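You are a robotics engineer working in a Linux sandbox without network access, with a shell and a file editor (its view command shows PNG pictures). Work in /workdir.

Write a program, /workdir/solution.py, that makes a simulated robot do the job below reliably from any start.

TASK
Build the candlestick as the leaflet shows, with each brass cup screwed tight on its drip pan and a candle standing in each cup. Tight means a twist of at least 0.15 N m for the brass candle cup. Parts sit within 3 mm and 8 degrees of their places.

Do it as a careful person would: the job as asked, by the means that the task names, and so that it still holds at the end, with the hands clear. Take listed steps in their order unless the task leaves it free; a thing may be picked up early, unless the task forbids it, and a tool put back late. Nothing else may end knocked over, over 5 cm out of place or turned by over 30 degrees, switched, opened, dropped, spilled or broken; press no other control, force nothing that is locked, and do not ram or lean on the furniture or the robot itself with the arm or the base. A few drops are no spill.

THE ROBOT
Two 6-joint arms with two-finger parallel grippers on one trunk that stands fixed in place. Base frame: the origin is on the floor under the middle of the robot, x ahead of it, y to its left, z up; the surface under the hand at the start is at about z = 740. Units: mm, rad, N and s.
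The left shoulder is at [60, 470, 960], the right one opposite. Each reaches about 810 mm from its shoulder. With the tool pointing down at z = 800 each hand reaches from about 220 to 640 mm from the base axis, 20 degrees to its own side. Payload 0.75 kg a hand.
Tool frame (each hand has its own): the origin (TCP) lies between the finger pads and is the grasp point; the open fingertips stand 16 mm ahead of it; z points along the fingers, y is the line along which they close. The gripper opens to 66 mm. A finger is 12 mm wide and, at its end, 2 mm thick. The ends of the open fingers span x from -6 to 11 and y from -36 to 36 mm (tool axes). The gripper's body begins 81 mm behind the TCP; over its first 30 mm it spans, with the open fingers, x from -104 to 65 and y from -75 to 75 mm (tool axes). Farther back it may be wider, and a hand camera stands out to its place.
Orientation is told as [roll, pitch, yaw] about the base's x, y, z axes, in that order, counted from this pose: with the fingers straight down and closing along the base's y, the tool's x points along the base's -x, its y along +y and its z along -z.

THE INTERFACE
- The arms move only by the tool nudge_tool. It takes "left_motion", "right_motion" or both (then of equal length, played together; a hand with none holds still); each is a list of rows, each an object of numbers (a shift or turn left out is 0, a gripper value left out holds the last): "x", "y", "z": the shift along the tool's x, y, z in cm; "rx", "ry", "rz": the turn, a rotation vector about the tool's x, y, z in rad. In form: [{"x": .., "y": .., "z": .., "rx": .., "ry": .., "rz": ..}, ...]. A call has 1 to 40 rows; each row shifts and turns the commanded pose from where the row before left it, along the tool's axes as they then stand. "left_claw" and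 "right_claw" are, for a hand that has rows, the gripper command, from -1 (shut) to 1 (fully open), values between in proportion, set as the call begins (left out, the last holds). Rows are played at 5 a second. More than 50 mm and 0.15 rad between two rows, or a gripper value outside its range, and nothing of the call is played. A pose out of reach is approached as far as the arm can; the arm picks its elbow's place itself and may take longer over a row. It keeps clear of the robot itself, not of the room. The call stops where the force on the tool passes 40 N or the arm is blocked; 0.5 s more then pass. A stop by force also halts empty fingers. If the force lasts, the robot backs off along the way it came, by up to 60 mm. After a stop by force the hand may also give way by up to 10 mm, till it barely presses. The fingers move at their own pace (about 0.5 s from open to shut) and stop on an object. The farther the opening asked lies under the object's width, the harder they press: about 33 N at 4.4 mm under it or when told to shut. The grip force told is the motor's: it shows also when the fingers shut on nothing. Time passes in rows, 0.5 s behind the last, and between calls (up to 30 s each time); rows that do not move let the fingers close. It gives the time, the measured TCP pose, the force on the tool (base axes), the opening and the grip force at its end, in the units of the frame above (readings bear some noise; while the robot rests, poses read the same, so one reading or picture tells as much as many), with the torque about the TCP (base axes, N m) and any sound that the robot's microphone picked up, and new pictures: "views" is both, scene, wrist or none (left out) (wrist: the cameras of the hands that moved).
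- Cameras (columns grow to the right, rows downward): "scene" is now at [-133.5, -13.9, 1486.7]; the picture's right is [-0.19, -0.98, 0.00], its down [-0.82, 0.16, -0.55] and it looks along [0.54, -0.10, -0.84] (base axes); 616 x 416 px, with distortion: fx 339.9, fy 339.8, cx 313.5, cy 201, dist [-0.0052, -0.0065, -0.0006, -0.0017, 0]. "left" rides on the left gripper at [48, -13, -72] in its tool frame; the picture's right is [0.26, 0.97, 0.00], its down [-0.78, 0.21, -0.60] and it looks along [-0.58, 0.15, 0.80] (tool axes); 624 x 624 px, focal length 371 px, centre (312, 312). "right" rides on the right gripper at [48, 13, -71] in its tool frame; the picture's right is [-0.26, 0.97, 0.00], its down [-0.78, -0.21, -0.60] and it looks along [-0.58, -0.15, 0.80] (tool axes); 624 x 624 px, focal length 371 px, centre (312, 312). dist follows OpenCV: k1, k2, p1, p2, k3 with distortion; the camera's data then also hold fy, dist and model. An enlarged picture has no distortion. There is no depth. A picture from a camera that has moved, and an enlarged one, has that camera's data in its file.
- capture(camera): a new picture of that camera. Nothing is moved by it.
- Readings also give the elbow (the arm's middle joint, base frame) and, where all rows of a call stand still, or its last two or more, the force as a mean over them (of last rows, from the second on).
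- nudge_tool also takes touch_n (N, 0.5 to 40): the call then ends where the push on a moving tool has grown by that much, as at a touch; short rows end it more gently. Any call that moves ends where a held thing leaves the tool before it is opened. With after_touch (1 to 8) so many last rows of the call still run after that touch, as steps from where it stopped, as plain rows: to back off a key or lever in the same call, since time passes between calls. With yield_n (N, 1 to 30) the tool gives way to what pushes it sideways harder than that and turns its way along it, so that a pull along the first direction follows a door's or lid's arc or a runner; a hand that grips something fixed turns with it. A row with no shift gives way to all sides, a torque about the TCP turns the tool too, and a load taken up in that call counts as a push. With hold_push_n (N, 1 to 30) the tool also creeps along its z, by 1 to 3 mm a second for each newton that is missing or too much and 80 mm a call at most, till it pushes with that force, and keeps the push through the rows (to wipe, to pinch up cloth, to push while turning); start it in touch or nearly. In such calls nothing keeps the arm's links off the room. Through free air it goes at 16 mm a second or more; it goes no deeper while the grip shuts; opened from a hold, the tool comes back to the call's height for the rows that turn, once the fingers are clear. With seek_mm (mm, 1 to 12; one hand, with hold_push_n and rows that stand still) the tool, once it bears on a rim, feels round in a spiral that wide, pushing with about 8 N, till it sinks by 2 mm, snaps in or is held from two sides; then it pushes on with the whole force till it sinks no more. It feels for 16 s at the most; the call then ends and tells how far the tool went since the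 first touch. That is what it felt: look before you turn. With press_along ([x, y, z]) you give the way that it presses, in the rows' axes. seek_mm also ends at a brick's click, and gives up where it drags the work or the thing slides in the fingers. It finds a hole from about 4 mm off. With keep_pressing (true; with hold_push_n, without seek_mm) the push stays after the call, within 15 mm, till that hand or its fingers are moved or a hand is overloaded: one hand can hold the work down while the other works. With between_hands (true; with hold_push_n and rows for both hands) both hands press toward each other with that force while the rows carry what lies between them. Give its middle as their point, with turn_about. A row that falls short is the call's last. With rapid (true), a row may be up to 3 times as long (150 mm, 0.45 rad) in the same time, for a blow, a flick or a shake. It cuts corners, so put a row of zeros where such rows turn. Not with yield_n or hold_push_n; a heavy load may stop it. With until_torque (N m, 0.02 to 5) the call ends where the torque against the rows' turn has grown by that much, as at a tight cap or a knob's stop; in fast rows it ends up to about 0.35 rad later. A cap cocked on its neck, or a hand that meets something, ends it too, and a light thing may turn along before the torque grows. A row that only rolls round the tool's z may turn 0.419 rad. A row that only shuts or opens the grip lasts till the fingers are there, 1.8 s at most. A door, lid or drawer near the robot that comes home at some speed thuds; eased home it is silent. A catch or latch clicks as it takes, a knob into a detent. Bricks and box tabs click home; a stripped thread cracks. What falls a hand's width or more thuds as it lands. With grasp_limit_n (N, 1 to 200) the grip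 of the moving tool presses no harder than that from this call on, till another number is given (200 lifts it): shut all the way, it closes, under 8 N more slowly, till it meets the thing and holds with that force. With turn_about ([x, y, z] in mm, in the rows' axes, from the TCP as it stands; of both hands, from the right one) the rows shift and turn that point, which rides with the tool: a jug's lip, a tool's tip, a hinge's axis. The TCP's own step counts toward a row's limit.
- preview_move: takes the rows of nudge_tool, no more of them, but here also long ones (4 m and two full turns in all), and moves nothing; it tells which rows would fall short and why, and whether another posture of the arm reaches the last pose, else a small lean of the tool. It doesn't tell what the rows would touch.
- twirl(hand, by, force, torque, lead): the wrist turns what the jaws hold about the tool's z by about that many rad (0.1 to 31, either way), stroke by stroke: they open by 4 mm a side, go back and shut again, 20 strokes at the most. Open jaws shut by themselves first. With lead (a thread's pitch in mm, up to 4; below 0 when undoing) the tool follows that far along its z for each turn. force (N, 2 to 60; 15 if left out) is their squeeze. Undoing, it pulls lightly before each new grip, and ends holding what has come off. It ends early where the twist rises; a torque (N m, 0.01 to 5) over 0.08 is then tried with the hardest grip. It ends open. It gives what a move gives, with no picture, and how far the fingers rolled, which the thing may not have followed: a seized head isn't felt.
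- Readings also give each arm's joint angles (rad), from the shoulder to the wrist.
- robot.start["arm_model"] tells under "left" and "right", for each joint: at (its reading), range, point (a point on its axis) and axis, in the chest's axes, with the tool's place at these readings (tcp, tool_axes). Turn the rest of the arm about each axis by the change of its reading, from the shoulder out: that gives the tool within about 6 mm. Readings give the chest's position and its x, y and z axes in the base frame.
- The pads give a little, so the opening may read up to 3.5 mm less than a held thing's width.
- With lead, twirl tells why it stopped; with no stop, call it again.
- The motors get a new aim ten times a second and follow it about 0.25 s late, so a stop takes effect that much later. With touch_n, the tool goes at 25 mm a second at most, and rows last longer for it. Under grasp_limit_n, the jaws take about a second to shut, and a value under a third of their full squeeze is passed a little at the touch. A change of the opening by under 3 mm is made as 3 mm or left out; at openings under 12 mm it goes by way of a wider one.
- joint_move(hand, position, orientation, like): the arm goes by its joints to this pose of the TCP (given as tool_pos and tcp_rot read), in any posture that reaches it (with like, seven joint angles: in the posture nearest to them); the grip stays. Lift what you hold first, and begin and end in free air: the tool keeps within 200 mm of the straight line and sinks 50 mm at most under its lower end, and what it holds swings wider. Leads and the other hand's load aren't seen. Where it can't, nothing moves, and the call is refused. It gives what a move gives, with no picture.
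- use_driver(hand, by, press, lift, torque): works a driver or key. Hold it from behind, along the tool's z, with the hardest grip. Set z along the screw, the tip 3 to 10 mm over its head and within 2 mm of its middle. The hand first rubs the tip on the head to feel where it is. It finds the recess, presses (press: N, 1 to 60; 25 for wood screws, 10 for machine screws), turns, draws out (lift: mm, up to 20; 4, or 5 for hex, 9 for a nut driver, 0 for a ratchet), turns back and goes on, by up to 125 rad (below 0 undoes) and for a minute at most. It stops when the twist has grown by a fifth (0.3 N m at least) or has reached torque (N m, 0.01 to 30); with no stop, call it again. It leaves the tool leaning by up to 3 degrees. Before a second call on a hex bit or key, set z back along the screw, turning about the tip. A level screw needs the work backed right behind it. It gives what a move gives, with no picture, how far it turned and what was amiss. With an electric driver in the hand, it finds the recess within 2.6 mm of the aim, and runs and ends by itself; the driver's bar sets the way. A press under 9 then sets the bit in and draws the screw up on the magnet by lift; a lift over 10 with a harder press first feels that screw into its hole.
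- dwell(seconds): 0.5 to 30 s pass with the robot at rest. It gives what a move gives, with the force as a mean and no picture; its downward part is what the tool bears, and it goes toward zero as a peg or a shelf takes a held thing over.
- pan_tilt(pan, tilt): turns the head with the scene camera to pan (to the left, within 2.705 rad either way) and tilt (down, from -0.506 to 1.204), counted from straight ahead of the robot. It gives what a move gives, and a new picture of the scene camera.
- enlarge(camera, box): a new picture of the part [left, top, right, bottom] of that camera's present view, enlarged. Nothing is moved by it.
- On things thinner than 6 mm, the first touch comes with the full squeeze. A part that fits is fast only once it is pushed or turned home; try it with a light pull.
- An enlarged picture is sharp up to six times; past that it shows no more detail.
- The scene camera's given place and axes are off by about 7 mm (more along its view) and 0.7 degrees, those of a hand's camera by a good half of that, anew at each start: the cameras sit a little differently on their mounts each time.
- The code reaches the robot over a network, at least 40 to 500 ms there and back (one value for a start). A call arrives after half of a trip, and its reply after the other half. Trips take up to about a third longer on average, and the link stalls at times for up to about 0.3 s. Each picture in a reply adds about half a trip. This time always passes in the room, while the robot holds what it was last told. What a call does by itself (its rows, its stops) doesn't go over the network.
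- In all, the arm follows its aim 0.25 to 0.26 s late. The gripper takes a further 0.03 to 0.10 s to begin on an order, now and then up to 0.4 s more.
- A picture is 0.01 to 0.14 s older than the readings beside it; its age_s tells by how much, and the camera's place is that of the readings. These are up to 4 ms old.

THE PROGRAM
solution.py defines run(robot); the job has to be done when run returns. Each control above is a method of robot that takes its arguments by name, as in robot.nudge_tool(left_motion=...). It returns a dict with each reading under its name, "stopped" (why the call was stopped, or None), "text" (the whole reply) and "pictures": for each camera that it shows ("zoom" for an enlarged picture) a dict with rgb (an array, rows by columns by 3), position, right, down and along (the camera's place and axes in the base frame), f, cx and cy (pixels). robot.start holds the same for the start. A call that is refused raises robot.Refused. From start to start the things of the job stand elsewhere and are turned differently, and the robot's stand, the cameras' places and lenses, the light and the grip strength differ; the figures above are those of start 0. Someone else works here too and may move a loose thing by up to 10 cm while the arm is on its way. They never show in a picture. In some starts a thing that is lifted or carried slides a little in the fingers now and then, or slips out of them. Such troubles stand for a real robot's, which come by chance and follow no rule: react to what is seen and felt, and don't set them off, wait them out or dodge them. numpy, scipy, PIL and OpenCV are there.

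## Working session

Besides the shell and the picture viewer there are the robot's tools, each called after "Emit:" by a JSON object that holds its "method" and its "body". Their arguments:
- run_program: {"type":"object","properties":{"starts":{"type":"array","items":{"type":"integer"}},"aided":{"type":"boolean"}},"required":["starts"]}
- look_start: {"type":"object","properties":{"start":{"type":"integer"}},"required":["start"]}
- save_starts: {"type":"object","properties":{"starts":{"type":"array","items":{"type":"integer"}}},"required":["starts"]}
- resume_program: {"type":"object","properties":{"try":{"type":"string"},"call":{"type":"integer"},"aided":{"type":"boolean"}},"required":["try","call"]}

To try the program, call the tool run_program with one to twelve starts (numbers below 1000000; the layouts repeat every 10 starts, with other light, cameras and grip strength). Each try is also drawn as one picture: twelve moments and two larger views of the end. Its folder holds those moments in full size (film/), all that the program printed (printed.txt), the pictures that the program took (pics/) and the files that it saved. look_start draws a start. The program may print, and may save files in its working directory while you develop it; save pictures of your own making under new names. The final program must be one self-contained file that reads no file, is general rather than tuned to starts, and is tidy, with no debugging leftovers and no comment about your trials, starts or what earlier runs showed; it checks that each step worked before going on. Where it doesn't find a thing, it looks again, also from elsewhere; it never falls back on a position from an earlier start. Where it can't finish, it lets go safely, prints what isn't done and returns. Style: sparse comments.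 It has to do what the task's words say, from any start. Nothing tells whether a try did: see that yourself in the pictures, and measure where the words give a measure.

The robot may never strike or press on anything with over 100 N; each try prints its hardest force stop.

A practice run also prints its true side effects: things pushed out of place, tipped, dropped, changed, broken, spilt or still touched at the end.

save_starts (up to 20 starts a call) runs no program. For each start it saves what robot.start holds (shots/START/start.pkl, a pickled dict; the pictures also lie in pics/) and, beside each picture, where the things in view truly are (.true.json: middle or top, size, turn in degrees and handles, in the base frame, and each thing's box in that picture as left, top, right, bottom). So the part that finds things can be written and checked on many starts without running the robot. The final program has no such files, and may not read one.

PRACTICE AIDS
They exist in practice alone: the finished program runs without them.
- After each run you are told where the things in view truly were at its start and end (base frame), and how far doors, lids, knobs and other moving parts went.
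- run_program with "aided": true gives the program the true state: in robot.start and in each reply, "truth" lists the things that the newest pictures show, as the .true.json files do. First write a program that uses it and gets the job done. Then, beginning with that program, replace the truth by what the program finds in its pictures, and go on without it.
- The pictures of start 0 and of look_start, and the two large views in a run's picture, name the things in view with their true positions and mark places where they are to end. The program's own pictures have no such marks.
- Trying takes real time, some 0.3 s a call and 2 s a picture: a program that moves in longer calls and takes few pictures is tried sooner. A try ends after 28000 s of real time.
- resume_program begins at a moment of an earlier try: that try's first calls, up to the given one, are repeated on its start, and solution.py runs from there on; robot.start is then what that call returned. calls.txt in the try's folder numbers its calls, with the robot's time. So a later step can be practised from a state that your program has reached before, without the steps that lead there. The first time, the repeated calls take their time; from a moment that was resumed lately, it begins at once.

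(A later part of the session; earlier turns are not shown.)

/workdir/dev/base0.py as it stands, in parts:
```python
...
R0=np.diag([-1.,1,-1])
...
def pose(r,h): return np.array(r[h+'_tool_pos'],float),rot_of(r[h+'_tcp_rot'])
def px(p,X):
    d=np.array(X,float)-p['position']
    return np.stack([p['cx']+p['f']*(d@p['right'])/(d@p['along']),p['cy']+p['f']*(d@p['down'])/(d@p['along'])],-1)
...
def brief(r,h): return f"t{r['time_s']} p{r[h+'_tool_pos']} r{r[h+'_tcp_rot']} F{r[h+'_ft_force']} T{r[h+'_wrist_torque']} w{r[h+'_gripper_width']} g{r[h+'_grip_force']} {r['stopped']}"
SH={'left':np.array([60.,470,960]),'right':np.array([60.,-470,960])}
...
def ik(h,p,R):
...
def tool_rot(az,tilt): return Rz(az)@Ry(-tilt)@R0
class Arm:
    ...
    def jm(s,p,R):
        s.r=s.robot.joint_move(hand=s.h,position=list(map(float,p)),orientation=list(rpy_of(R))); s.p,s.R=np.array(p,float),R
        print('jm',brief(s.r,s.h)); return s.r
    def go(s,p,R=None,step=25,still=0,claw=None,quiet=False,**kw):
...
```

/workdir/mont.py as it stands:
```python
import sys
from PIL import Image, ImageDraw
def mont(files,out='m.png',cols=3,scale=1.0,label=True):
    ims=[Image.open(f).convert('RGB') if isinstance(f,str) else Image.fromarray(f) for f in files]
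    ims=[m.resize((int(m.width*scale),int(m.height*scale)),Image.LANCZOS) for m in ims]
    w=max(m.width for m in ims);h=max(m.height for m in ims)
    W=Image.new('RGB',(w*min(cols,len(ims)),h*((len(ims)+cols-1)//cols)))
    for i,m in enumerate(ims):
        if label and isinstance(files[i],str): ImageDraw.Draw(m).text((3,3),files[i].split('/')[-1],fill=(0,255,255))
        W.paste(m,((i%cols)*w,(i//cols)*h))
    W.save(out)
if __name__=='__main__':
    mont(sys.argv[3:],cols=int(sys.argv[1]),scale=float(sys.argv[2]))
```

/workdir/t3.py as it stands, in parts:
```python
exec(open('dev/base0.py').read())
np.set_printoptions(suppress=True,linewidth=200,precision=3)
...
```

```bash
cd /workdir
cat > t4.py <<'E'
exec(open('dev/base0.py').read())
np.set_printoptions(suppress=True,linewidth=200,precision=1)
I=[0,1,3,4,5,6]
W=600;H=420
img=np.full((H*2,W*3,3),255,np.uint8)
cols=[(255,0,0),(0,160,0),(0,0,255),(200,0,200),(0,160,160)]
for si,s in enumerate([0,1,3,5,7]):
    log=pickle.load(open(f'runs/006_start{s}/id.pkl','rb'))
    for h in('left','right'):
        U=np.array([l[0][h] for l in log])[:,I]*1000; Q=np.array([ik(h,*pose(l[3],h)) for l in log])[:,I]*1000
        for j in range(6):
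            sc=[8,40,25,12,12,12][j]; off=[0,-15,-5,0,-3,0][j]
            ox,oy=(j%3)*W+W//2,(j//3)*H+H//2
            cv2.line(img,(ox,oy-H//2),(ox,oy+H//2),(0,0,0)); 
            for v in range(-50,50,5 if j in(1,2) else 2):
                y=int(oy-(v-off)/sc*H/2)
                if abs(y-oy)<H/2: cv2.line(img,(ox-W//2,y),(ox+W//2-10,y),(220,220,220) if v else (0,0,0)); cv2.putText(img,str(v),(ox-W//2,y),0,0.4,(0,0,0))
            for k in range(1,60):
                if k==30: continue
                dq=Q[k,j]-Q[k-1,j]; e=U[k,j]-Q[k,j]
                cv2.circle(img,(int(ox+dq/sc*W/2),int(oy-(e-off)/sc*H/2)),3,cols[si],-1 if k<30 else 1)
        if s in(0,) and h=='right':
            for k in range(30): print(log[k][1:3],(U[k]-U[0])[:3],(Q[k]-U[0])[:3],(U[k]-Q[k])[:3],log[k][3]['right_ft_force'])
cv2.imwrite('m.png',img)
E
python3 t4.py
```

```text
(1, 3) [0. 0. 0.] [-1.7  2.4 -1. ] [ 1.7 -2.4  1. ] [-0.3, 0.0, 2.9]
(3, 0) [-10.6  40.8 -26.4] [-7.3 37.5 -8.3] [ -3.3   3.3 -18.1] [-6.8, -3.3, -2.6]
(3, 3) [ -4.7  -3.5 -55.2] [ -1.8  27.1 -43.5] [ -2.9 -30.7 -11.7] [1.4, 0.7, -3.5]
(1, 3) [ -1.1 -15.2 -38.2] [ -1.5   9.5 -34.3] [  0.4 -24.7  -3.9] [8.3, 4.5, 3.0]
(2, 3) [ -2.6 -16.2 -34.3] [ -2.    7.6 -32. ] [ -0.6 -23.8  -2.3] [2.4, -0.3, -1.7]
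(1, 0) [ -9.   -1.6 -22. ] [ -6.4   5.7 -25.7] [-2.6 -7.3  3.7] [2.1, 1.8, 2.6]
(3, 0) [ -2.6  -8.7 -29.5] [ -5.3   6.4 -24.6] [  2.6 -15.1  -4.9] [3.0, 0.4, 1.5]
(2, 0) [ -4.3   8.5 -28.9] [ -1.4   6.3 -24.5] [-2.8  2.2 -4.5] [-1.6, -1.2, 2.3]
(1, 3) [ -3.3  10.3 -22.8] [ -1.5   9.8 -24.9] [-1.8  0.5  2.1] [-0.8, -0.5, 3.3]
(1, 0) [  1.2  13.3 -27.9] [  0.8  11.4 -23.4] [ 0.4  1.8 -4.5] [-1.3, -2.7, 1.4]
(1, 0) [ 14.1  26.3 -51.2] [ 13.7  27.1 -39.1] [  0.4  -0.9 -12.1] [-6.9, -4.6, -2.6]
(1, 0) [ 18.7  24.9 -44.9] [ 16.1  27.4 -38.9] [ 2.6 -2.5 -6.1] [-0.4, 0.2, 1.9]
(2, 0) [ 15.5  26.4 -43.4] [ 16.5  29.1 -39.3] [-1.  -2.7 -4.1] [-5.5, -3.4, -2.7]
(1, 3) [ 13.4  39.5 -51.2] [ 16.5  38.3 -41.3] [-3.1  1.2 -9.9] [-6.3, -1.3, -3.0]
(1, 0) [ 10.4  41.6 -49.7] [ 13.9  38.9 -41.3] [-3.5  2.7 -8.4] [-4.4, -0.5, -0.7]
(2, 0) [  8.1  35.3 -41.3] [  9.7  41.2 -41.6] [-1.7 -5.8  0.3] [1.6, 1.7, 3.0]
(1, 3) [  6.7  34.6 -33.6] [  8.9  41.1 -34.5] [-2.2 -6.5  0.9] [1.4, 0.2, 2.1]
(3, 0) [  2.   33.6 -25.8] [  5.   41.  -27.2] [-3.  -7.4  1.4] [2.6, 1.9, 3.4]
(1, 3) [  4.4  47.9 -32.2] [  6.1  46.2 -26.6] [-1.7  1.7 -5.6] [-0.8, -1.9, 1.3]
(3, 0) [  8.4  60.  -19.5] [  6.4  57.6 -19.6] [2.1 2.4 0.1] [1.1, 0.4, 4.0]
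(2, 0) [  8.4  58.9 -16.8] [  5.7  60.5 -17.7] [ 2.7 -1.6  0.8] [-0.7, 1.0, 1.4]
(3, 0) [  8.9  35.6 -11.4] [  8.6  62.1 -18.6] [  0.3 -26.5   7.2] [4.5, 1.3, -0.5]
(3, 3) [ 8.6 35.  -8.4] [ 10.5  61.6 -14.8] [ -1.8 -26.5   6.4] [7.6, 2.8, 1.8]
(1, 3) [  7.9  32.5 -11.2] [  9.8  59.9 -11.9] [ -1.8 -27.4   0.7] [7.6, 4.5, 2.7]
(2, 3) [ 1.3 20.   2.3] [ 1.6 51.5 -0.7] [ -0.3 -31.5   3. ] [7.2, 3.9, 2.0]
(2, 0) [14.8 48.8 31.8] [12.4 51.6 25.8] [ 2.4 -2.8  6. ] [0.6, -1.1, 4.4]
(1, 0) [15.1 43.6 25.6] [13.2 51.5 29.4] [ 2.  -7.9 -3.8] [-0.5, 0.6, 0.3]
(1, 0) [10.1 59.7 18.8] [13.  58.4 28.5] [-2.9  1.3 -9.8] [-3.6, -2.7, 0.1]
(2, 0) [10.3 48.9 19.3] [ 8.6 58.2 28.4] [ 1.6 -9.3 -9.1] [-4.2, -1.3, -3.5]
(1, 3) [ 3.5 29.3 10.3] [ 3.9 57.2 23.9] [ -0.4 -27.9 -13.7] [0.5, -0.1, -5.8]
```

View /workdir/m.png

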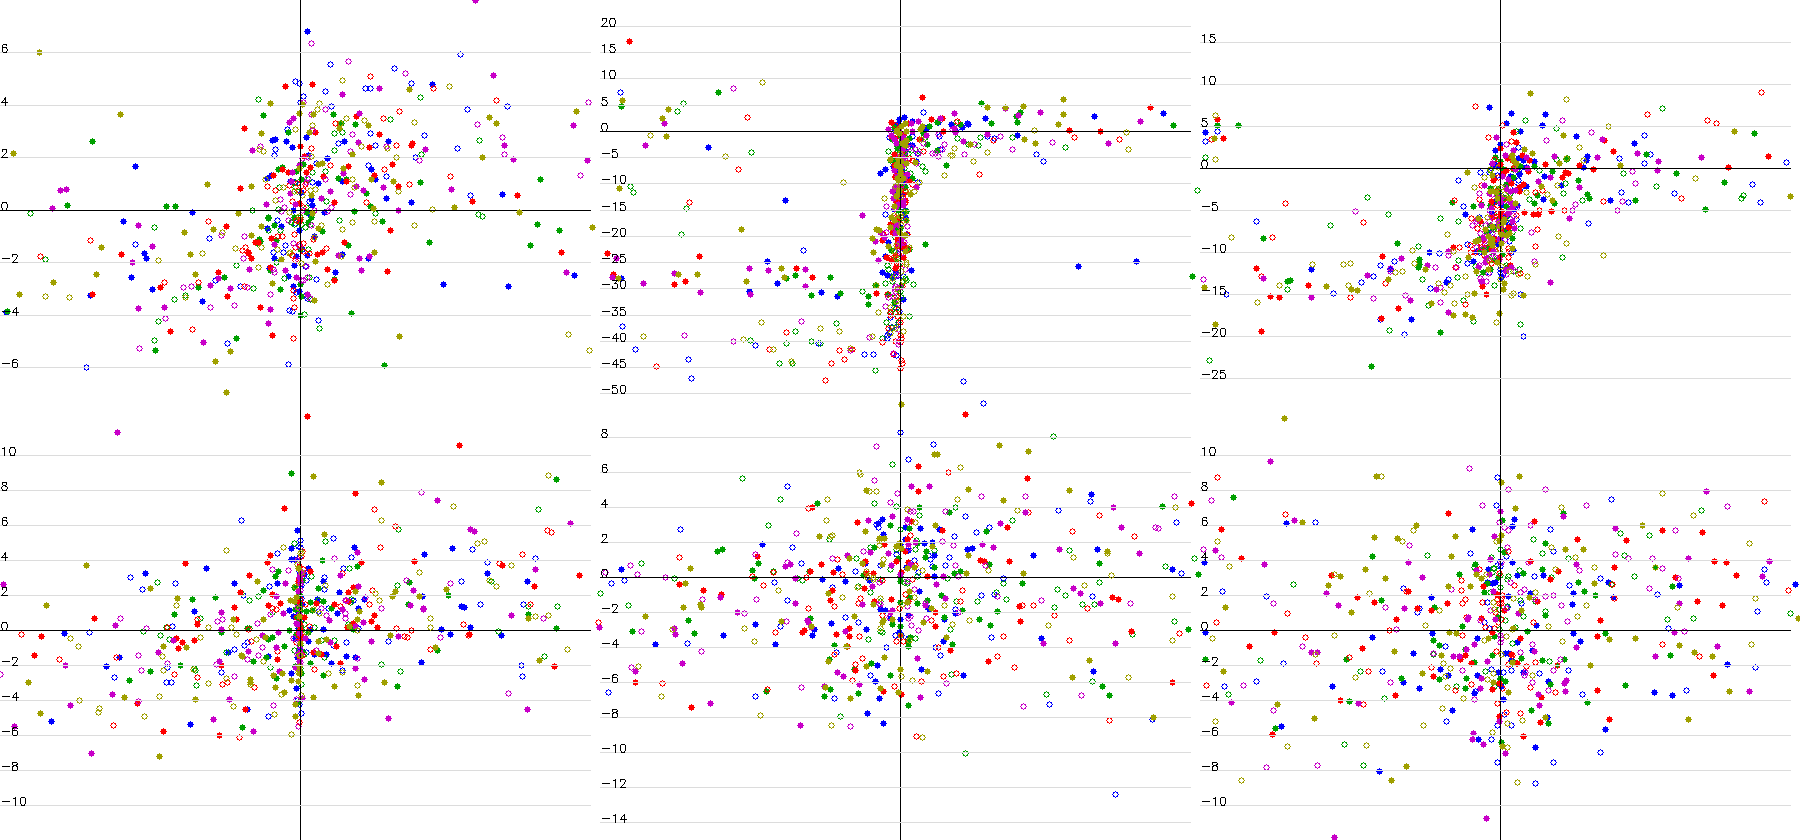

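```bash
cd /workdir; cat > t5.py <<'E'
exec(open('dev/base0.py').read())
np.set_printoptions(suppress=True,linewidth=200,precision=1)
I=[0,1,3,4,5,6]
log=pickle.load(open(f'runs/006_start0/id.pkl','rb'))
h='right'
U=np.array([l[0][h] for l in log])[:,I]*1000; Q=np.array([ik(h,*pose(l[3],h)) for l in log])[:,I]*1000
J=np.array([l[3][h+'_joint angles'] for l in log])[:,I]*1000
for k in range(8,24): print(log[k][3]['time_s'],U[k]-U[0],Q[k]-U[0],J[k]-Q[k])
for s in (0,1,3):
  log=pickle.load(open(f'runs/006_start{s}/id.pkl','rb'))
  J=np.array([l[3][h+'_joint angles'] for l in log])[:,I]*1000
  Q=np.array([ik(h,*pose(l[3],h)) for l in log])[:,I]*1000
  print('J-Q',(J-Q).mean(0),(J-Q).std(0).round(2).tolist())
  for j in range(6):
    ps=np.arange(1.1,4,0.002); a=[abs(np.exp(2j*np.pi*Q[:,j]/p).mean()) for p in ps]; print(j,ps[np.argmax(a)].round(3),max(a).round(2),end='; ')
  print()
E
python3 t5.py
```

```text
123.3 [ -3.3  10.3 -22.8   1.5 -17.1  -6.6] [ -1.5   9.8 -24.9   3.1 -11.9  -4.1] [ 0.5  1.5 -0.7 -0.7 -0.5 -1.8]
124.3 [  1.2  13.3 -27.9   6.8 -22.3 -10.7] [  0.8  11.4 -23.4   4.7 -18.9  -7.4] [-0.8  1.9 -2.2 -0.3  0.6  0.4]
125.3 [ 14.1  26.3 -51.2  -5.  -28.  -20.3] [ 13.7  27.1 -39.1  -4.8 -20.2 -12.2] [-0.7  1.2 -0.5  0.1 -1.1 -0.8]
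126.3 [ 18.7  24.9 -44.9  -0.4 -22.1 -17. ] [ 16.1  27.4 -38.9  -2.2 -22.7 -15.6] [-0.1  2.9 -2.7 -0.4  1.3 -0.3]
127.6 [ 15.5  26.4 -43.4  -1.5 -20.3 -16.9] [ 16.5  29.1 -39.3  -2.6 -14.9 -15.2] [-0.5  3.2 -2.3 -0.   0.6 -0.8]
129.2 [ 13.4  39.5 -51.2   1.1 -11.3 -18.3] [ 16.5  38.3 -41.3  -2.9 -14.1 -15.1] [-0.5  3.1 -0.3  0.3 -0.3 -0.9]
130.3 [ 10.4  41.6 -49.7   0.9 -12.3 -18. ] [ 13.9  38.9 -41.3  -2.6 -14.8 -17.8] [ 0.1  2.4 -2.3 -0.   0.4 -2.2]
131.5 [  8.1  35.3 -41.3   0.4 -12.9 -14.5] [  9.7  41.2 -41.6   2.2 -14.4 -16.6] [-0.7  1.2 -1.9  0.1  2.1 -3.4]
133.1 [  6.7  34.6 -33.6  -0.7 -10.1 -14. ] [  8.9  41.1 -34.5  -3.9 -11.7 -10.4] [ 0.1  1.3 -2.1 -0.7 -0.6 -2.6]
134.5 [  2.   33.6 -25.8  -3.5 -12.4  -6. ] [  5.   41.  -27.2  -3.5  -9.9  -7.5] [ 1.   1.3 -0.4 -1.1 -1.4  0.5]
136.1 [  4.4  47.9 -32.2   0.8 -18.4  -4.9] [  6.1  46.2 -26.6  -3.9 -15.7  -4.3] [-0.1  1.2 -1.  -0.8 -0.7 -1.7]
137.6 [  8.4  60.  -19.5   3.1 -18.1   0.3] [  6.4  57.6 -19.6   3.  -17.9  -5.4] [-0.4  2.7 -1.  -0.6 -0.5 -0.6]
138.8 [  8.4  58.9 -16.8   3.3 -14.8  -1.6] [  5.7  60.5 -17.7   4.8 -17.7  -4.7] [ 0.3  2.8 -2.9 -0.4  1.3 -1.3]
140.2 [  8.9  35.6 -11.4   4.6  -8.6  -6.1] [  8.6  62.1 -18.6   1.1  -5.5  -0.5] [ 0.3  1.2  0.  -0.7 -1.9 -1.5]
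142.2 [ 8.6 35.  -8.4  4.9 -7.4 -3.6] [ 10.5  61.6 -14.8   0.8  -3.7   1.4] [-1.5 -0.2 -0.8 -0.4 -0.6 -1.4]
143.8 [  7.9  32.5 -11.2   4.4  -6.9  -3.3] [  9.8  59.9 -11.9   3.2  -6.8  -2. ] [-0.8  1.5 -1.6 -0.8  1.5  0. ]
J-Q [-0.   1.9 -1.4 -0.1  0.1 -0.8] [0.68, 0.78, 0.95, 0.79, 0.97, 0.95]
0 2.586 0.31; 1 1.75 0.39; 2 2.424 0.37; 3 1.854 0.33; 4 2.544 0.33; 5 1.112 0.31; 
J-Q [-0.1  2.  -1.3 -0.   0.2 -0.9] [0.72, 0.76, 1.29, 0.83, 1.16, 1.1]
0 3.89 0.32; 1 3.852 0.37; 2 2.402 0.34; 3 1.336 0.35; 4 1.514 0.27; 5 2.192 0.28; 
J-Q [-0.1  1.7 -1.3 -0.1  0.3 -0.7] [0.62, 0.68, 0.99, 0.84, 1.02, 0.93]
0 3.086 0.35; 1 2.654 0.33; 2 2.034 0.4; 3 2.506 0.37; 4 2.444 0.33; 5 3.284 0.3; 
```

```bash
cd /workdir; cat dev/base0.py > solution.py; cat >> solution.py <<'E'
import builtins
LOG=open('log.txt','w')
def print(*a): builtins.print(*a,file=LOG,flush=True)
def run(robot):
    A={h:Arm(robot,h) for h in('left','right')}
    A['left'].jm([280,500,1060],R0);A['right'].jm([280,-500,1060],R0)
    r=robot.pan_tilt(pan=0,tilt=0.88); T=r['truth']
    def near(n,P): return min((t for t in T if n in t['name']),key=lambda t:np.hypot(t['centre'][0]-P[0],t['centre'][1]-P[1]))
    out=[]
    def look(h,name,X,size,tilts,dist=190):
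        for tilt in tilts:
            az=np.arctan2(X[1]-SH[h][1],X[0]-60)
            R=tool_rot(az,tilt); s=1 if h=='right' else -1
            d=R@np.array([-0.25,-0.07*s,1]); d/=np.linalg.norm(d)
            P=X-d*dist-R@np.array([48,13*s,-72.])
            P[2]=max(P[2],880 if 'foot' not in name else 0)
            if ik(h,P,R) is None: print('no',name); continue
            a=A[h]; a.go([a.p[0],a.p[1],1000]); a.go([P[0],P[1],1000],R); r=a.go(P+[0,0,15],still=2,views='wrist'); p=r['pictures'][h]
            c=px(p,X); w=size*371/np.linalg.norm(X-p['position'])/2+35
            z=robot.enlarge(camera=h,box=[int(max(0,c[0]-w)),int(max(0,c[1]-w)),int(min(623,c[0]+w)),int(min(623,c[1]+w))])['pictures']['zoom']
            out.append((name,X,h,r,z))
    C=lambda n,P,dz=0: np.array(near(n,P)['centre'])+[0,0,dz]
    look('right','spacer',C('spacer',(0,0)),36,[-0.2,0.5])
    look('right','ball',C('ball',(0,0)),42,[-0.1,0.5])
    look('right','candle',C('candle',(293,-166),10),60,[0.7])
    A['right'].go([300,-300,1020]);A['right'].jm([280,-500,1060],R0)
    look('left','pan',C('pan',(292,337)),52,[-0.2,0.6])
    look('left','cup',C('cup',(0,0)),36,[0.0,0.6])
    look('left','hub',C('long',(0,0)),36,[-0.2,0.6])
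    look('left','end',C('long',(0,0))+[-2,117,15],36,[-0.2,0.7])
    look('left','long',C('long',(0,0))+[0,55,0],150,[0.8],230)
    look('left','foot',C('foot',(0,0),65),36,[0.9],170)
    look('left','foot2',C('foot',(0,0),-30),150,[0.9],300)
    look('left','short',C('short',(0,0)),170,[0.8],230)
    pickle.dump(out,open('close.pkl','wb'))
    a=A['left']; a.go([a.p[0],a.p[1],1000]); a.jm([330,330,950],tool_rot(-.5,0.1))
    a.go(a.p-[0,0,30]); a.go(a.p+[0,0,7]); log=[]
    for k in range(12):
        r=[lambda:robot.dwell(seconds=0.5),lambda:a.go(a.p,quiet=True),lambda:a.go(a.p,still=5,quiet=True)][k//4](); print(brief(r,'left'),r['left_joint angles'])
        r=robot.capture(camera='left'); log.append(r['pictures']['left']); print(log[-1]['position'])
    pickle.dump(log,open('still.pkl','wb'))
    log=[]
    for h in A:
        A[h].jm([300,400*(1 if h=='left' else -1),1000],tool_rot(0,-0.45))
        for c in(1,0.4,-0.2,-1): log.append((h,A[h].go(A[h].p,claw=c,still=3,views='wrist')))
    pickle.dump(log,open('fingers.pkl','wb'))
E
```

```text
(no output)
```

Emit:
{"method": "run_program", "body": {"starts": [6], "aided": true}}

```text
start 6: the program ran to its end; ended at 146 s after 111 calls; force stops 0; side effects: none; picture: runs/007_start6/film.png
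truly, at the start (base frame, mm): candlestick foot middle [513.0, 58.0, 819.0], turned -8.0 degrees; iron ball middle [389.0, -83.0, 760.0], turned -83.0 degrees; long candle arm middle [344.0, 152.0, 769.0], turned -89.0 degrees; brass spacer middle [284.0, -216.0, 757.0], turned -99.0 degrees; short candle arm middle [569.0, 194.0, 767.0], turned -161.0 degrees; drip pan middle [556.0, 456.0, 745.0], turned -173.0 degrees; beeswax candle middle [421.0, 253.0, 779.0], turned -108.0 degrees; drip pan middle [557.0, 329.0, 745.0], turned 64.0 degrees; beeswax candle middle [517.0, -75.0, 779.0], turned -142.0 degrees; drip pan middle [292.0, 337.0, 745.0], turned -94.0 degrees; beeswax candle middle [653.0, -142.0, 779.0], turned -84.0 degrees; drip pan middle [650.0, 330.0, 745.0], turned -106.0 degrees; beeswax candle middle [713.0, -192.0, 779.0], turned 12.0 degrees; drip pan middle [459.0, 333.0, 745.0], turned -131.0 degrees; beeswax candle middle [293.0, -166.0, 779.0], turned -11.0 degrees; brass candle cup middle [398.0, 101.0, 753.0], turned 169.0 degrees
truly, at the end (base frame, mm): candlestick foot middle [548.0, 103.0, 819.0], turned -7.0 degrees; iron ball middle [389.0, -83.0, 760.0], turned -83.0 degrees; long candle arm middle [344.0, 152.0, 769.0], turned -89.0 degrees; brass spacer middle [284.0, -216.0, 757.0], turned -99.0 degrees; short candle arm middle [569.0, 194.0, 767.0], turned -161.0 degrees; drip pan middle [556.0, 456.0, 745.0], turned -173.0 degrees; beeswax candle middle [421.0, 253.0, 779.0], turned -108.0 degrees; drip pan middle [557.0, 329.0, 745.0], turned 64.0 degrees; beeswax candle middle [517.0, -75.0, 779.0], turned -142.0 degrees; drip pan middle [292.0, 337.0, 745.0], turned -94.0 degrees; beeswax candle middle [653.0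, -142.0, 779.0], turned -84.0 degrees; drip pan middle [650.0, 330.0, 745.0], turned -106.0 degrees; beeswax candle middle [713.0, -192.0, 779.0], turned 12.0 degrees; drip pan middle [459.0, 333.0, 745.0], turned -131.0 degrees; beeswax candle middle [293.0, -166.0, 779.0], turned -11.0 degrees; brass candle cup middle [398.0, 101.0, 753.0], turned 169.0 degrees
```

```bash
cd /workdir; tail -34 runs/007_start6/log.txt | head -24| sed 's/T\[.*\] w.*None//' | cut -c1-150; grep -c "stopped\|^no" runs/007_start6/log.txt; python3 - <<'E'
import pickle
from mont import mont
o=pickle.load(open('runs/007_start6/close.pkl','rb'))
print([(x[0],x[4]['f'],x[4]['rgb'].shape) for x in o])
mont([x[4]['rgb'] for x in o[:9]],cols=3)
mont([x[4]['rgb'] for x in o[9:]],out='m2.png',cols=3)
E
```

```text
t113.7 p[325.9, 332.1, 919.9] r[-0.002, -0.08, -0.502] F[-1.7, 0.6, -3.8]  [0.476, -0.126, 0.0, 2.204, 0.005, 0.984, -0.03]
[273.4 347.8 987.7]
t114.9 p[326.0, 331.8, 920.4] r[-0.002, -0.08, -0.502] F[-2.5, 1.1, -3.0]  [0.476, -0.126, 0.0, 2.203, 0.005, 0.984, -0.03]
[273.6 347.7 988. ]
t116.2 p[326.2, 331.7, 920.7] r[-0.002, -0.08, -0.502] F[-1.0, 0.9, -3.4]  [0.476, -0.126, 0.0, 2.203, 0.003, 0.984, -0.03]
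[273.8 347.7 988.2]
t117.5 p[326.4, 331.6, 920.9] r[-0.002, -0.082, -0.503] F[-0.9, 0.0, -3.2]  [0.476, -0.126, 0.0, 2.203, 0.003, 0.984, -0.03]
[273.9 347.5 988.4]
t118.5 p[326.6, 331.8, 921.1] r[-0.002, -0.082, -0.503] F[-1.0, 1.4, -2.1]  [0.476, -0.126, 0.0, 2.201, 0.003, 0.986, -0.03]
[274.  347.5 988.5]
t119.5 p[326.7, 331.7, 921.2] r[-0.002, -0.082, -0.503] F[-0.1, 0.8, -3.2]  [0.476, -0.126, 0.0, 2.201, 0.003, 0.986, -0.03]
[274.1 347.4 988.6]
t120.5 p[326.8, 331.7, 921.3] r[-0.002, -0.082, -0.503] F[-0.6, 0.3, -2.3]  [0.476, -0.126, 0.0, 2.201, 0.003, 0.986, -0.03]
[274.2 347.4 988.8]
t121.4 p[326.9, 331.7, 921.5] r[-0.002, -0.084, -0.503] F[0.4, -0.2, -3.0]  [0.476, -0.126, 0.0, 2.201, 0.003, 0.986, -0.03]
[274.2 347.4 988.9]
t123.4 p[326.9, 331.6, 921.8] r[-0.002, -0.084, -0.503] F[-0.1, 0.6, -1.4]  [0.476, -0.127, 0.0, 2.199, 0.003, 0.986, -0.03]
[274.5 347.2 989. ]
t125.4 p[327.0, 331.6, 921.9] r[-0.002, -0.084, -0.503] F[-1.1, -0.3, -1.4]  [0.476, -0.127, 0.0, 2.199, 0.003, 0.986, -0.03]
[274.6 347.2 989.2]
t127.4 p[327.1, 331.6, 922.1] r[-0.002, -0.084, -0.503] F[0.9, -0.9, -1.3]  [0.476, -0.127, 0.0, 2.199, 0.003, 0.986, -0.03]
[274.6 347.2 989.3]
t129.4 p[327.2, 331.5, 922.2] r[0.0, -0.084, -0.503] F[0.5, 0.0, -1.1]  [0.476, -0.127, 0.0, 2.199, 0.003, 0.986, -0.03]
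[274.7 347.2 989.4]
0
[('spacer', 1754.4, (624, 624, 3)), ('spacer', 1781.4, (624, 624, 3)), ('ball', 1597.1, (624, 624, 3)), ('ball', 1630.9, (624, 624, 3)), ('candle', 1286.6, (624, 624, 3)), ('pan', 1503.8, (624, 624, 3)), ('pan', 1503.8, (624, 624, 3)), ('cup', 1767.8, (624, 624, 3)), ('cup', 1781.4, (624, 624, 3)), ('hub', 1702.8, (624, 624, 3)), ('hub', 1741.2, (624, 624, 3)), ('end', 1715.4, (624, 624, 3)), ('end', 1715.4, (624, 624, 3)), ('long', 793.1, (624, 624, 3)), ('foot', 1608.2, (624, 624, 3)), ('foot2', 956.9, (624, 624, 3)), ('short', 756.8, (624, 624, 3))]
```

View /workdir/m.png

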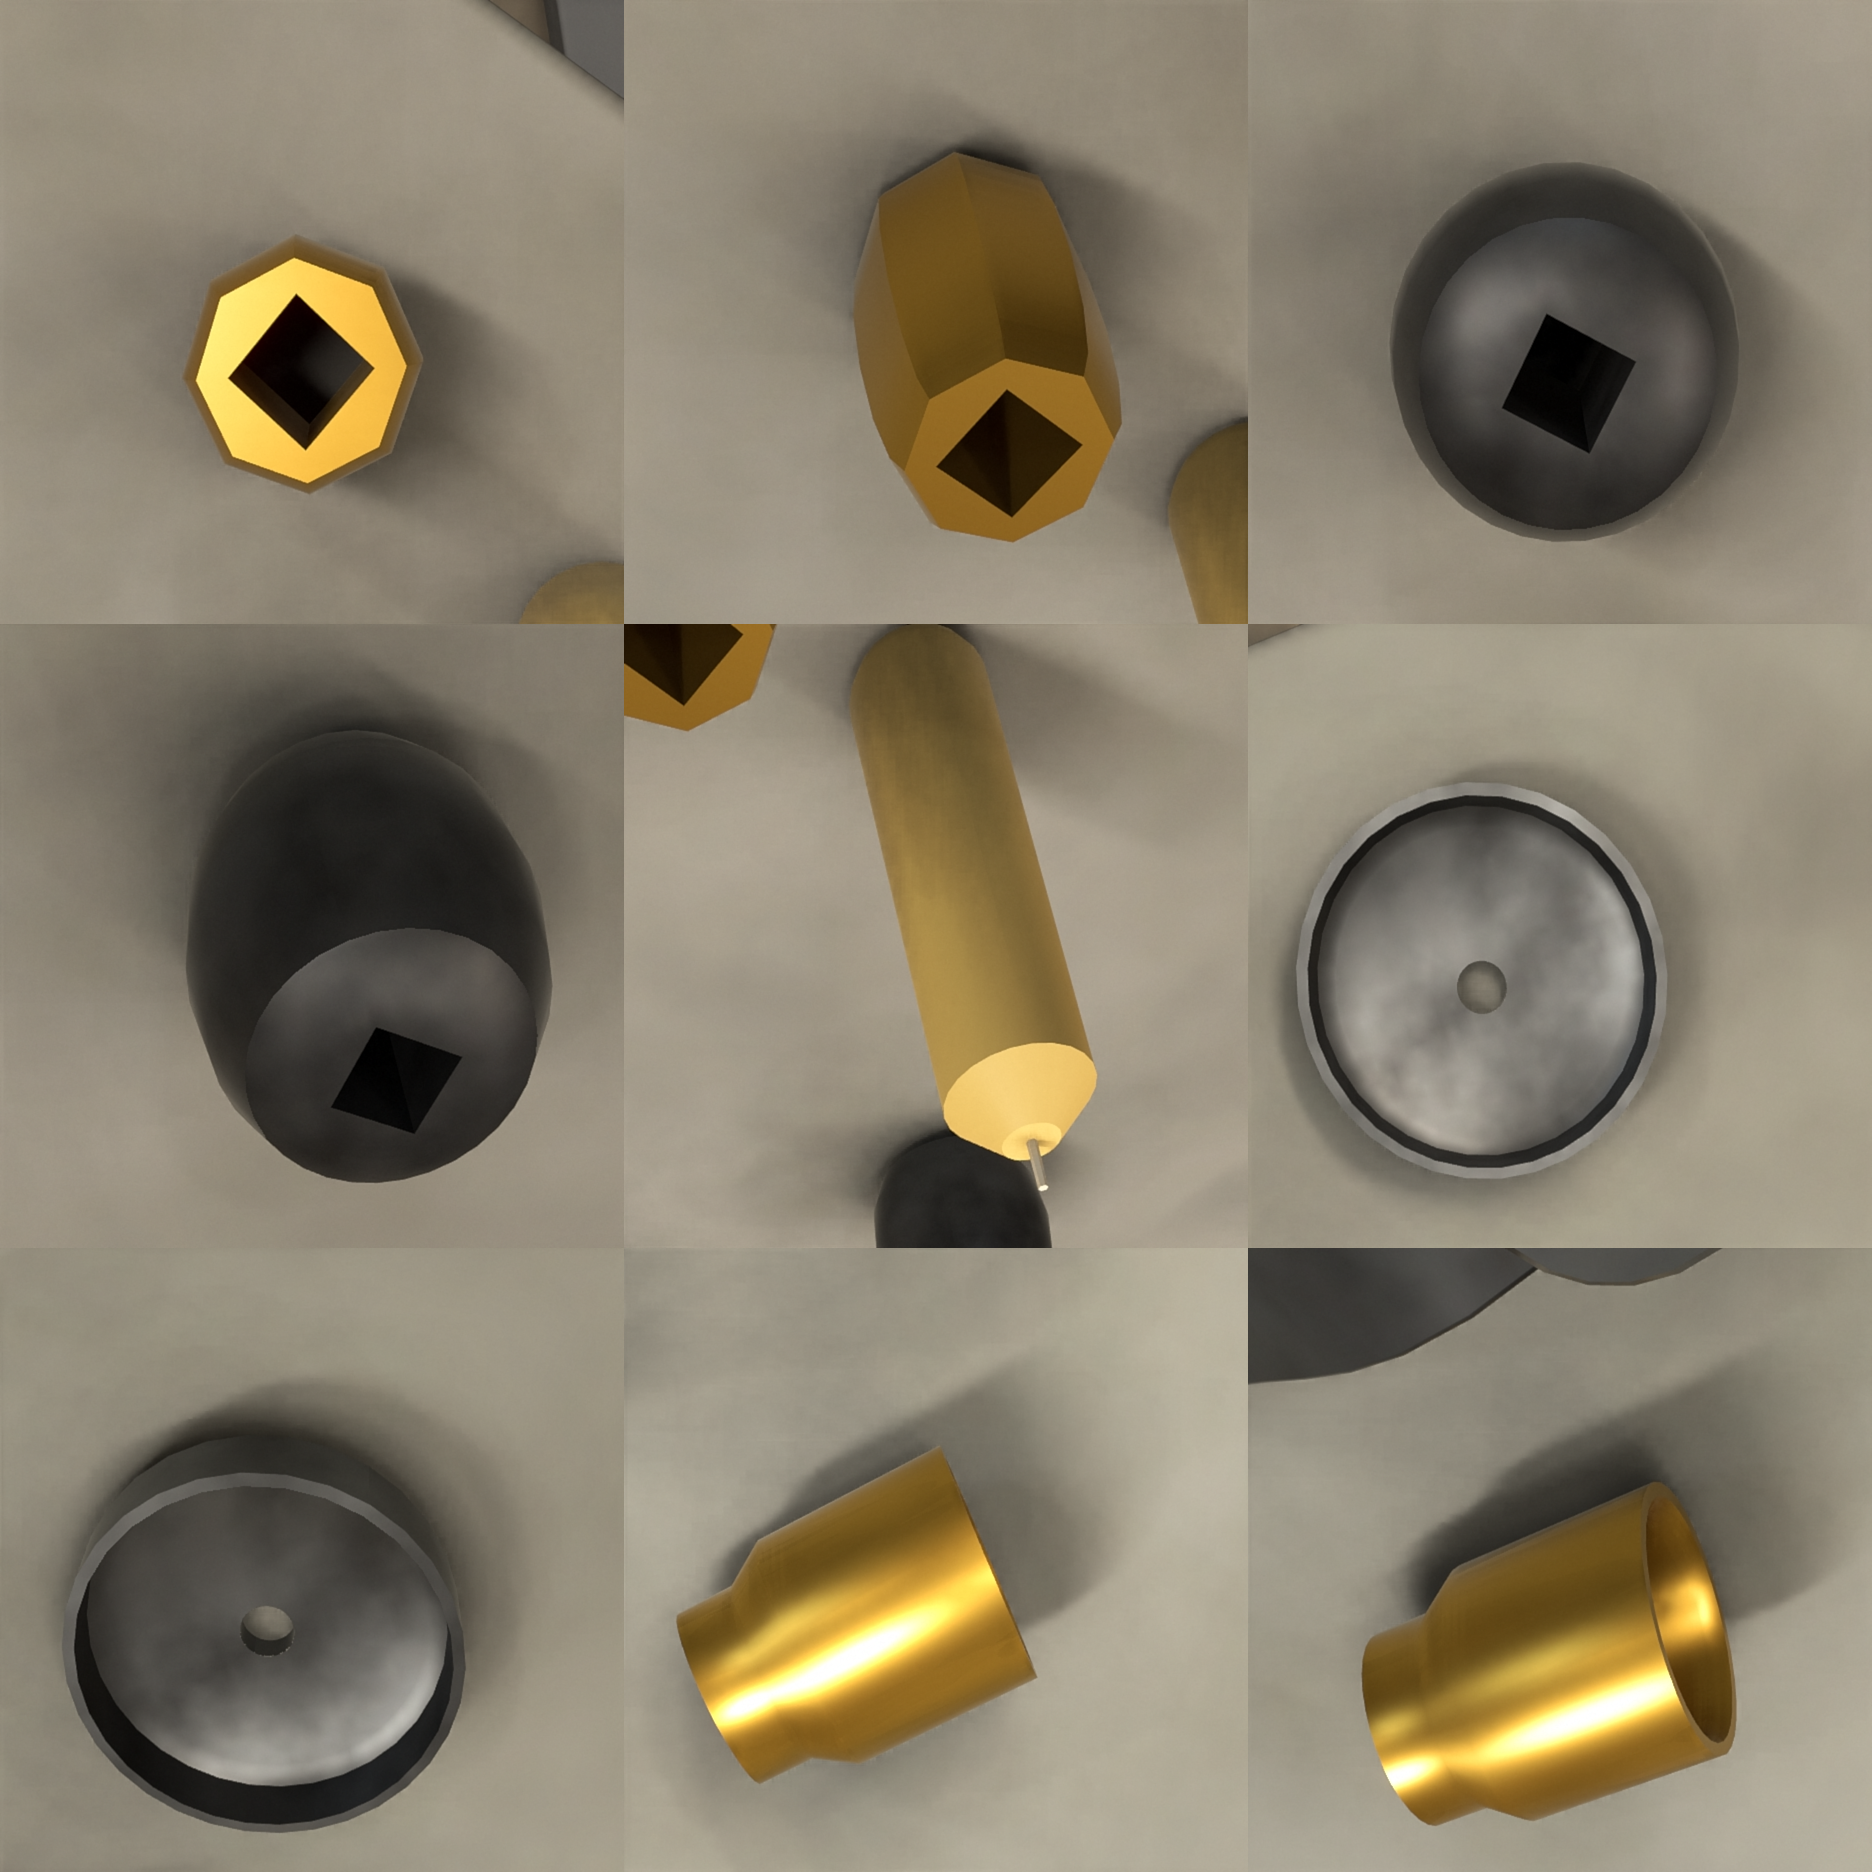

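View /workdir/m2.png

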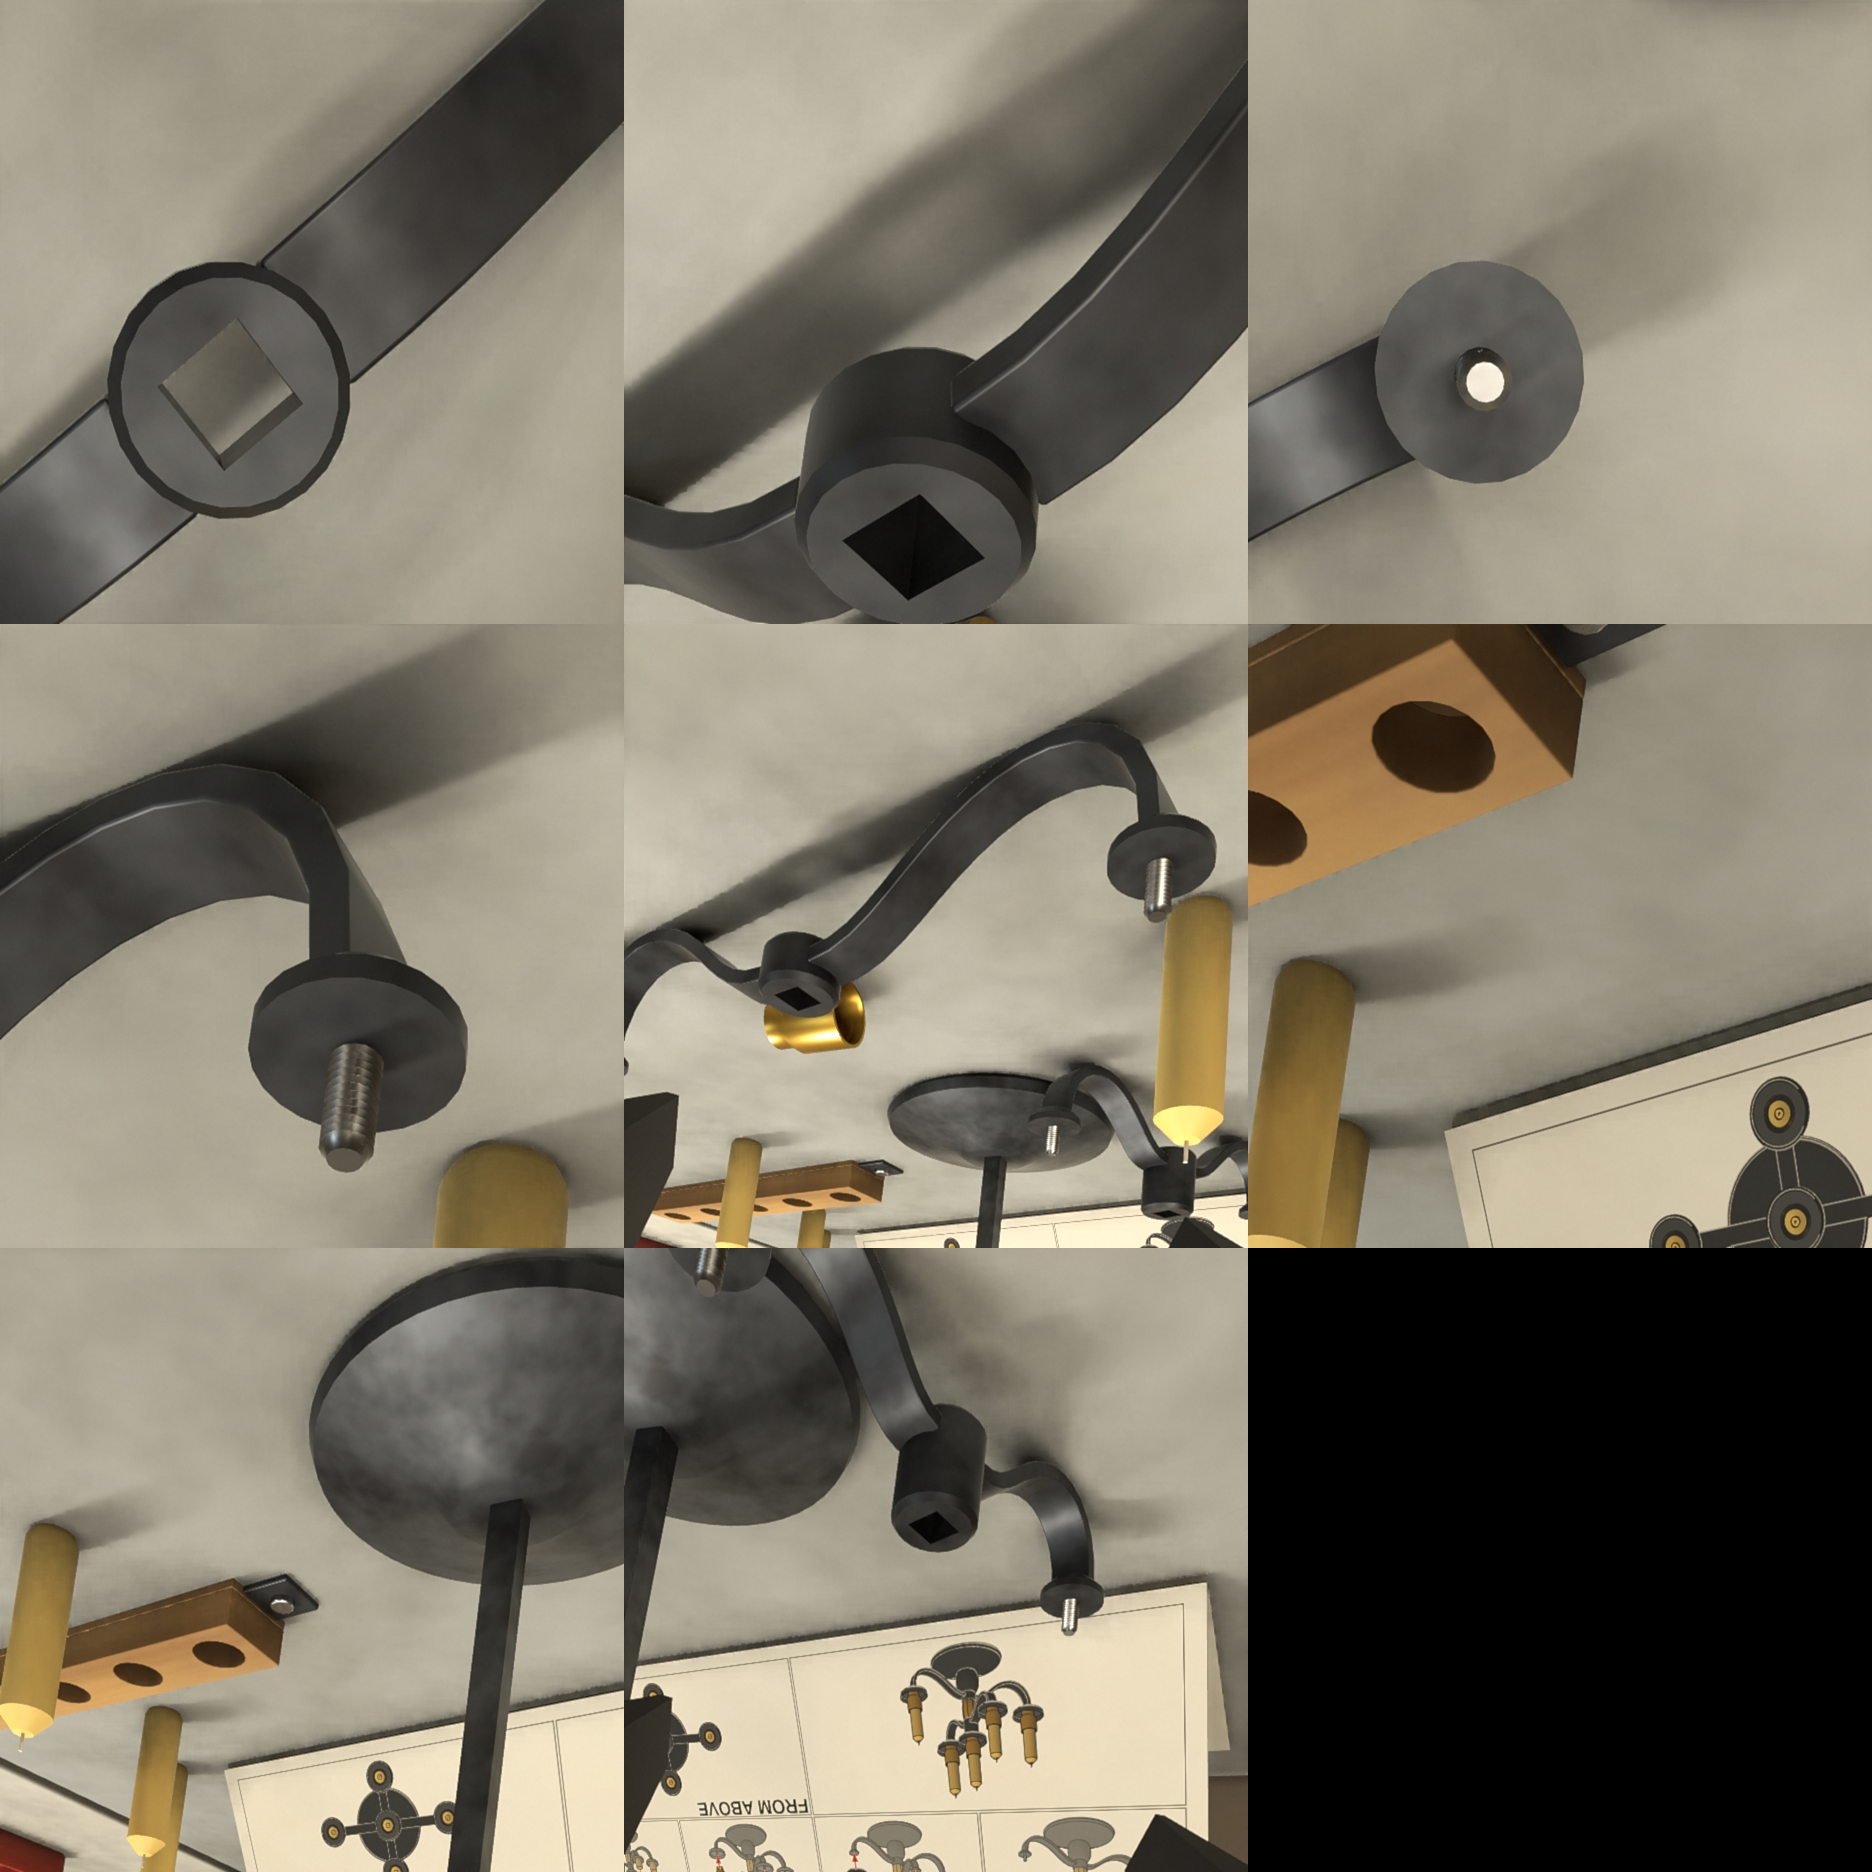

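```bash
cd /workdir
python3 - <<'E'
import pickle,cv2,numpy as np
from mont import mont
o=pickle.load(open('runs/007_start6/fingers.pkl','rb'))
print([(h,r[h+'_gripper_width']) for h,r in o])
ims=[(255*(r['pictures'][h]['rgb']/255.)**0.6).astype(np.uint8) for h,r in o]
mont([ims[4],ims[5],ims[6],ims[0]],cols=2,scale=1.0)
E
```

```text
[('left', 65.9), ('left', 46.0), ('left', 26.1), ('left', 0.0), ('right', 65.9), ('right', 46.0), ('right', 26.1), ('right', 0.0)]
```

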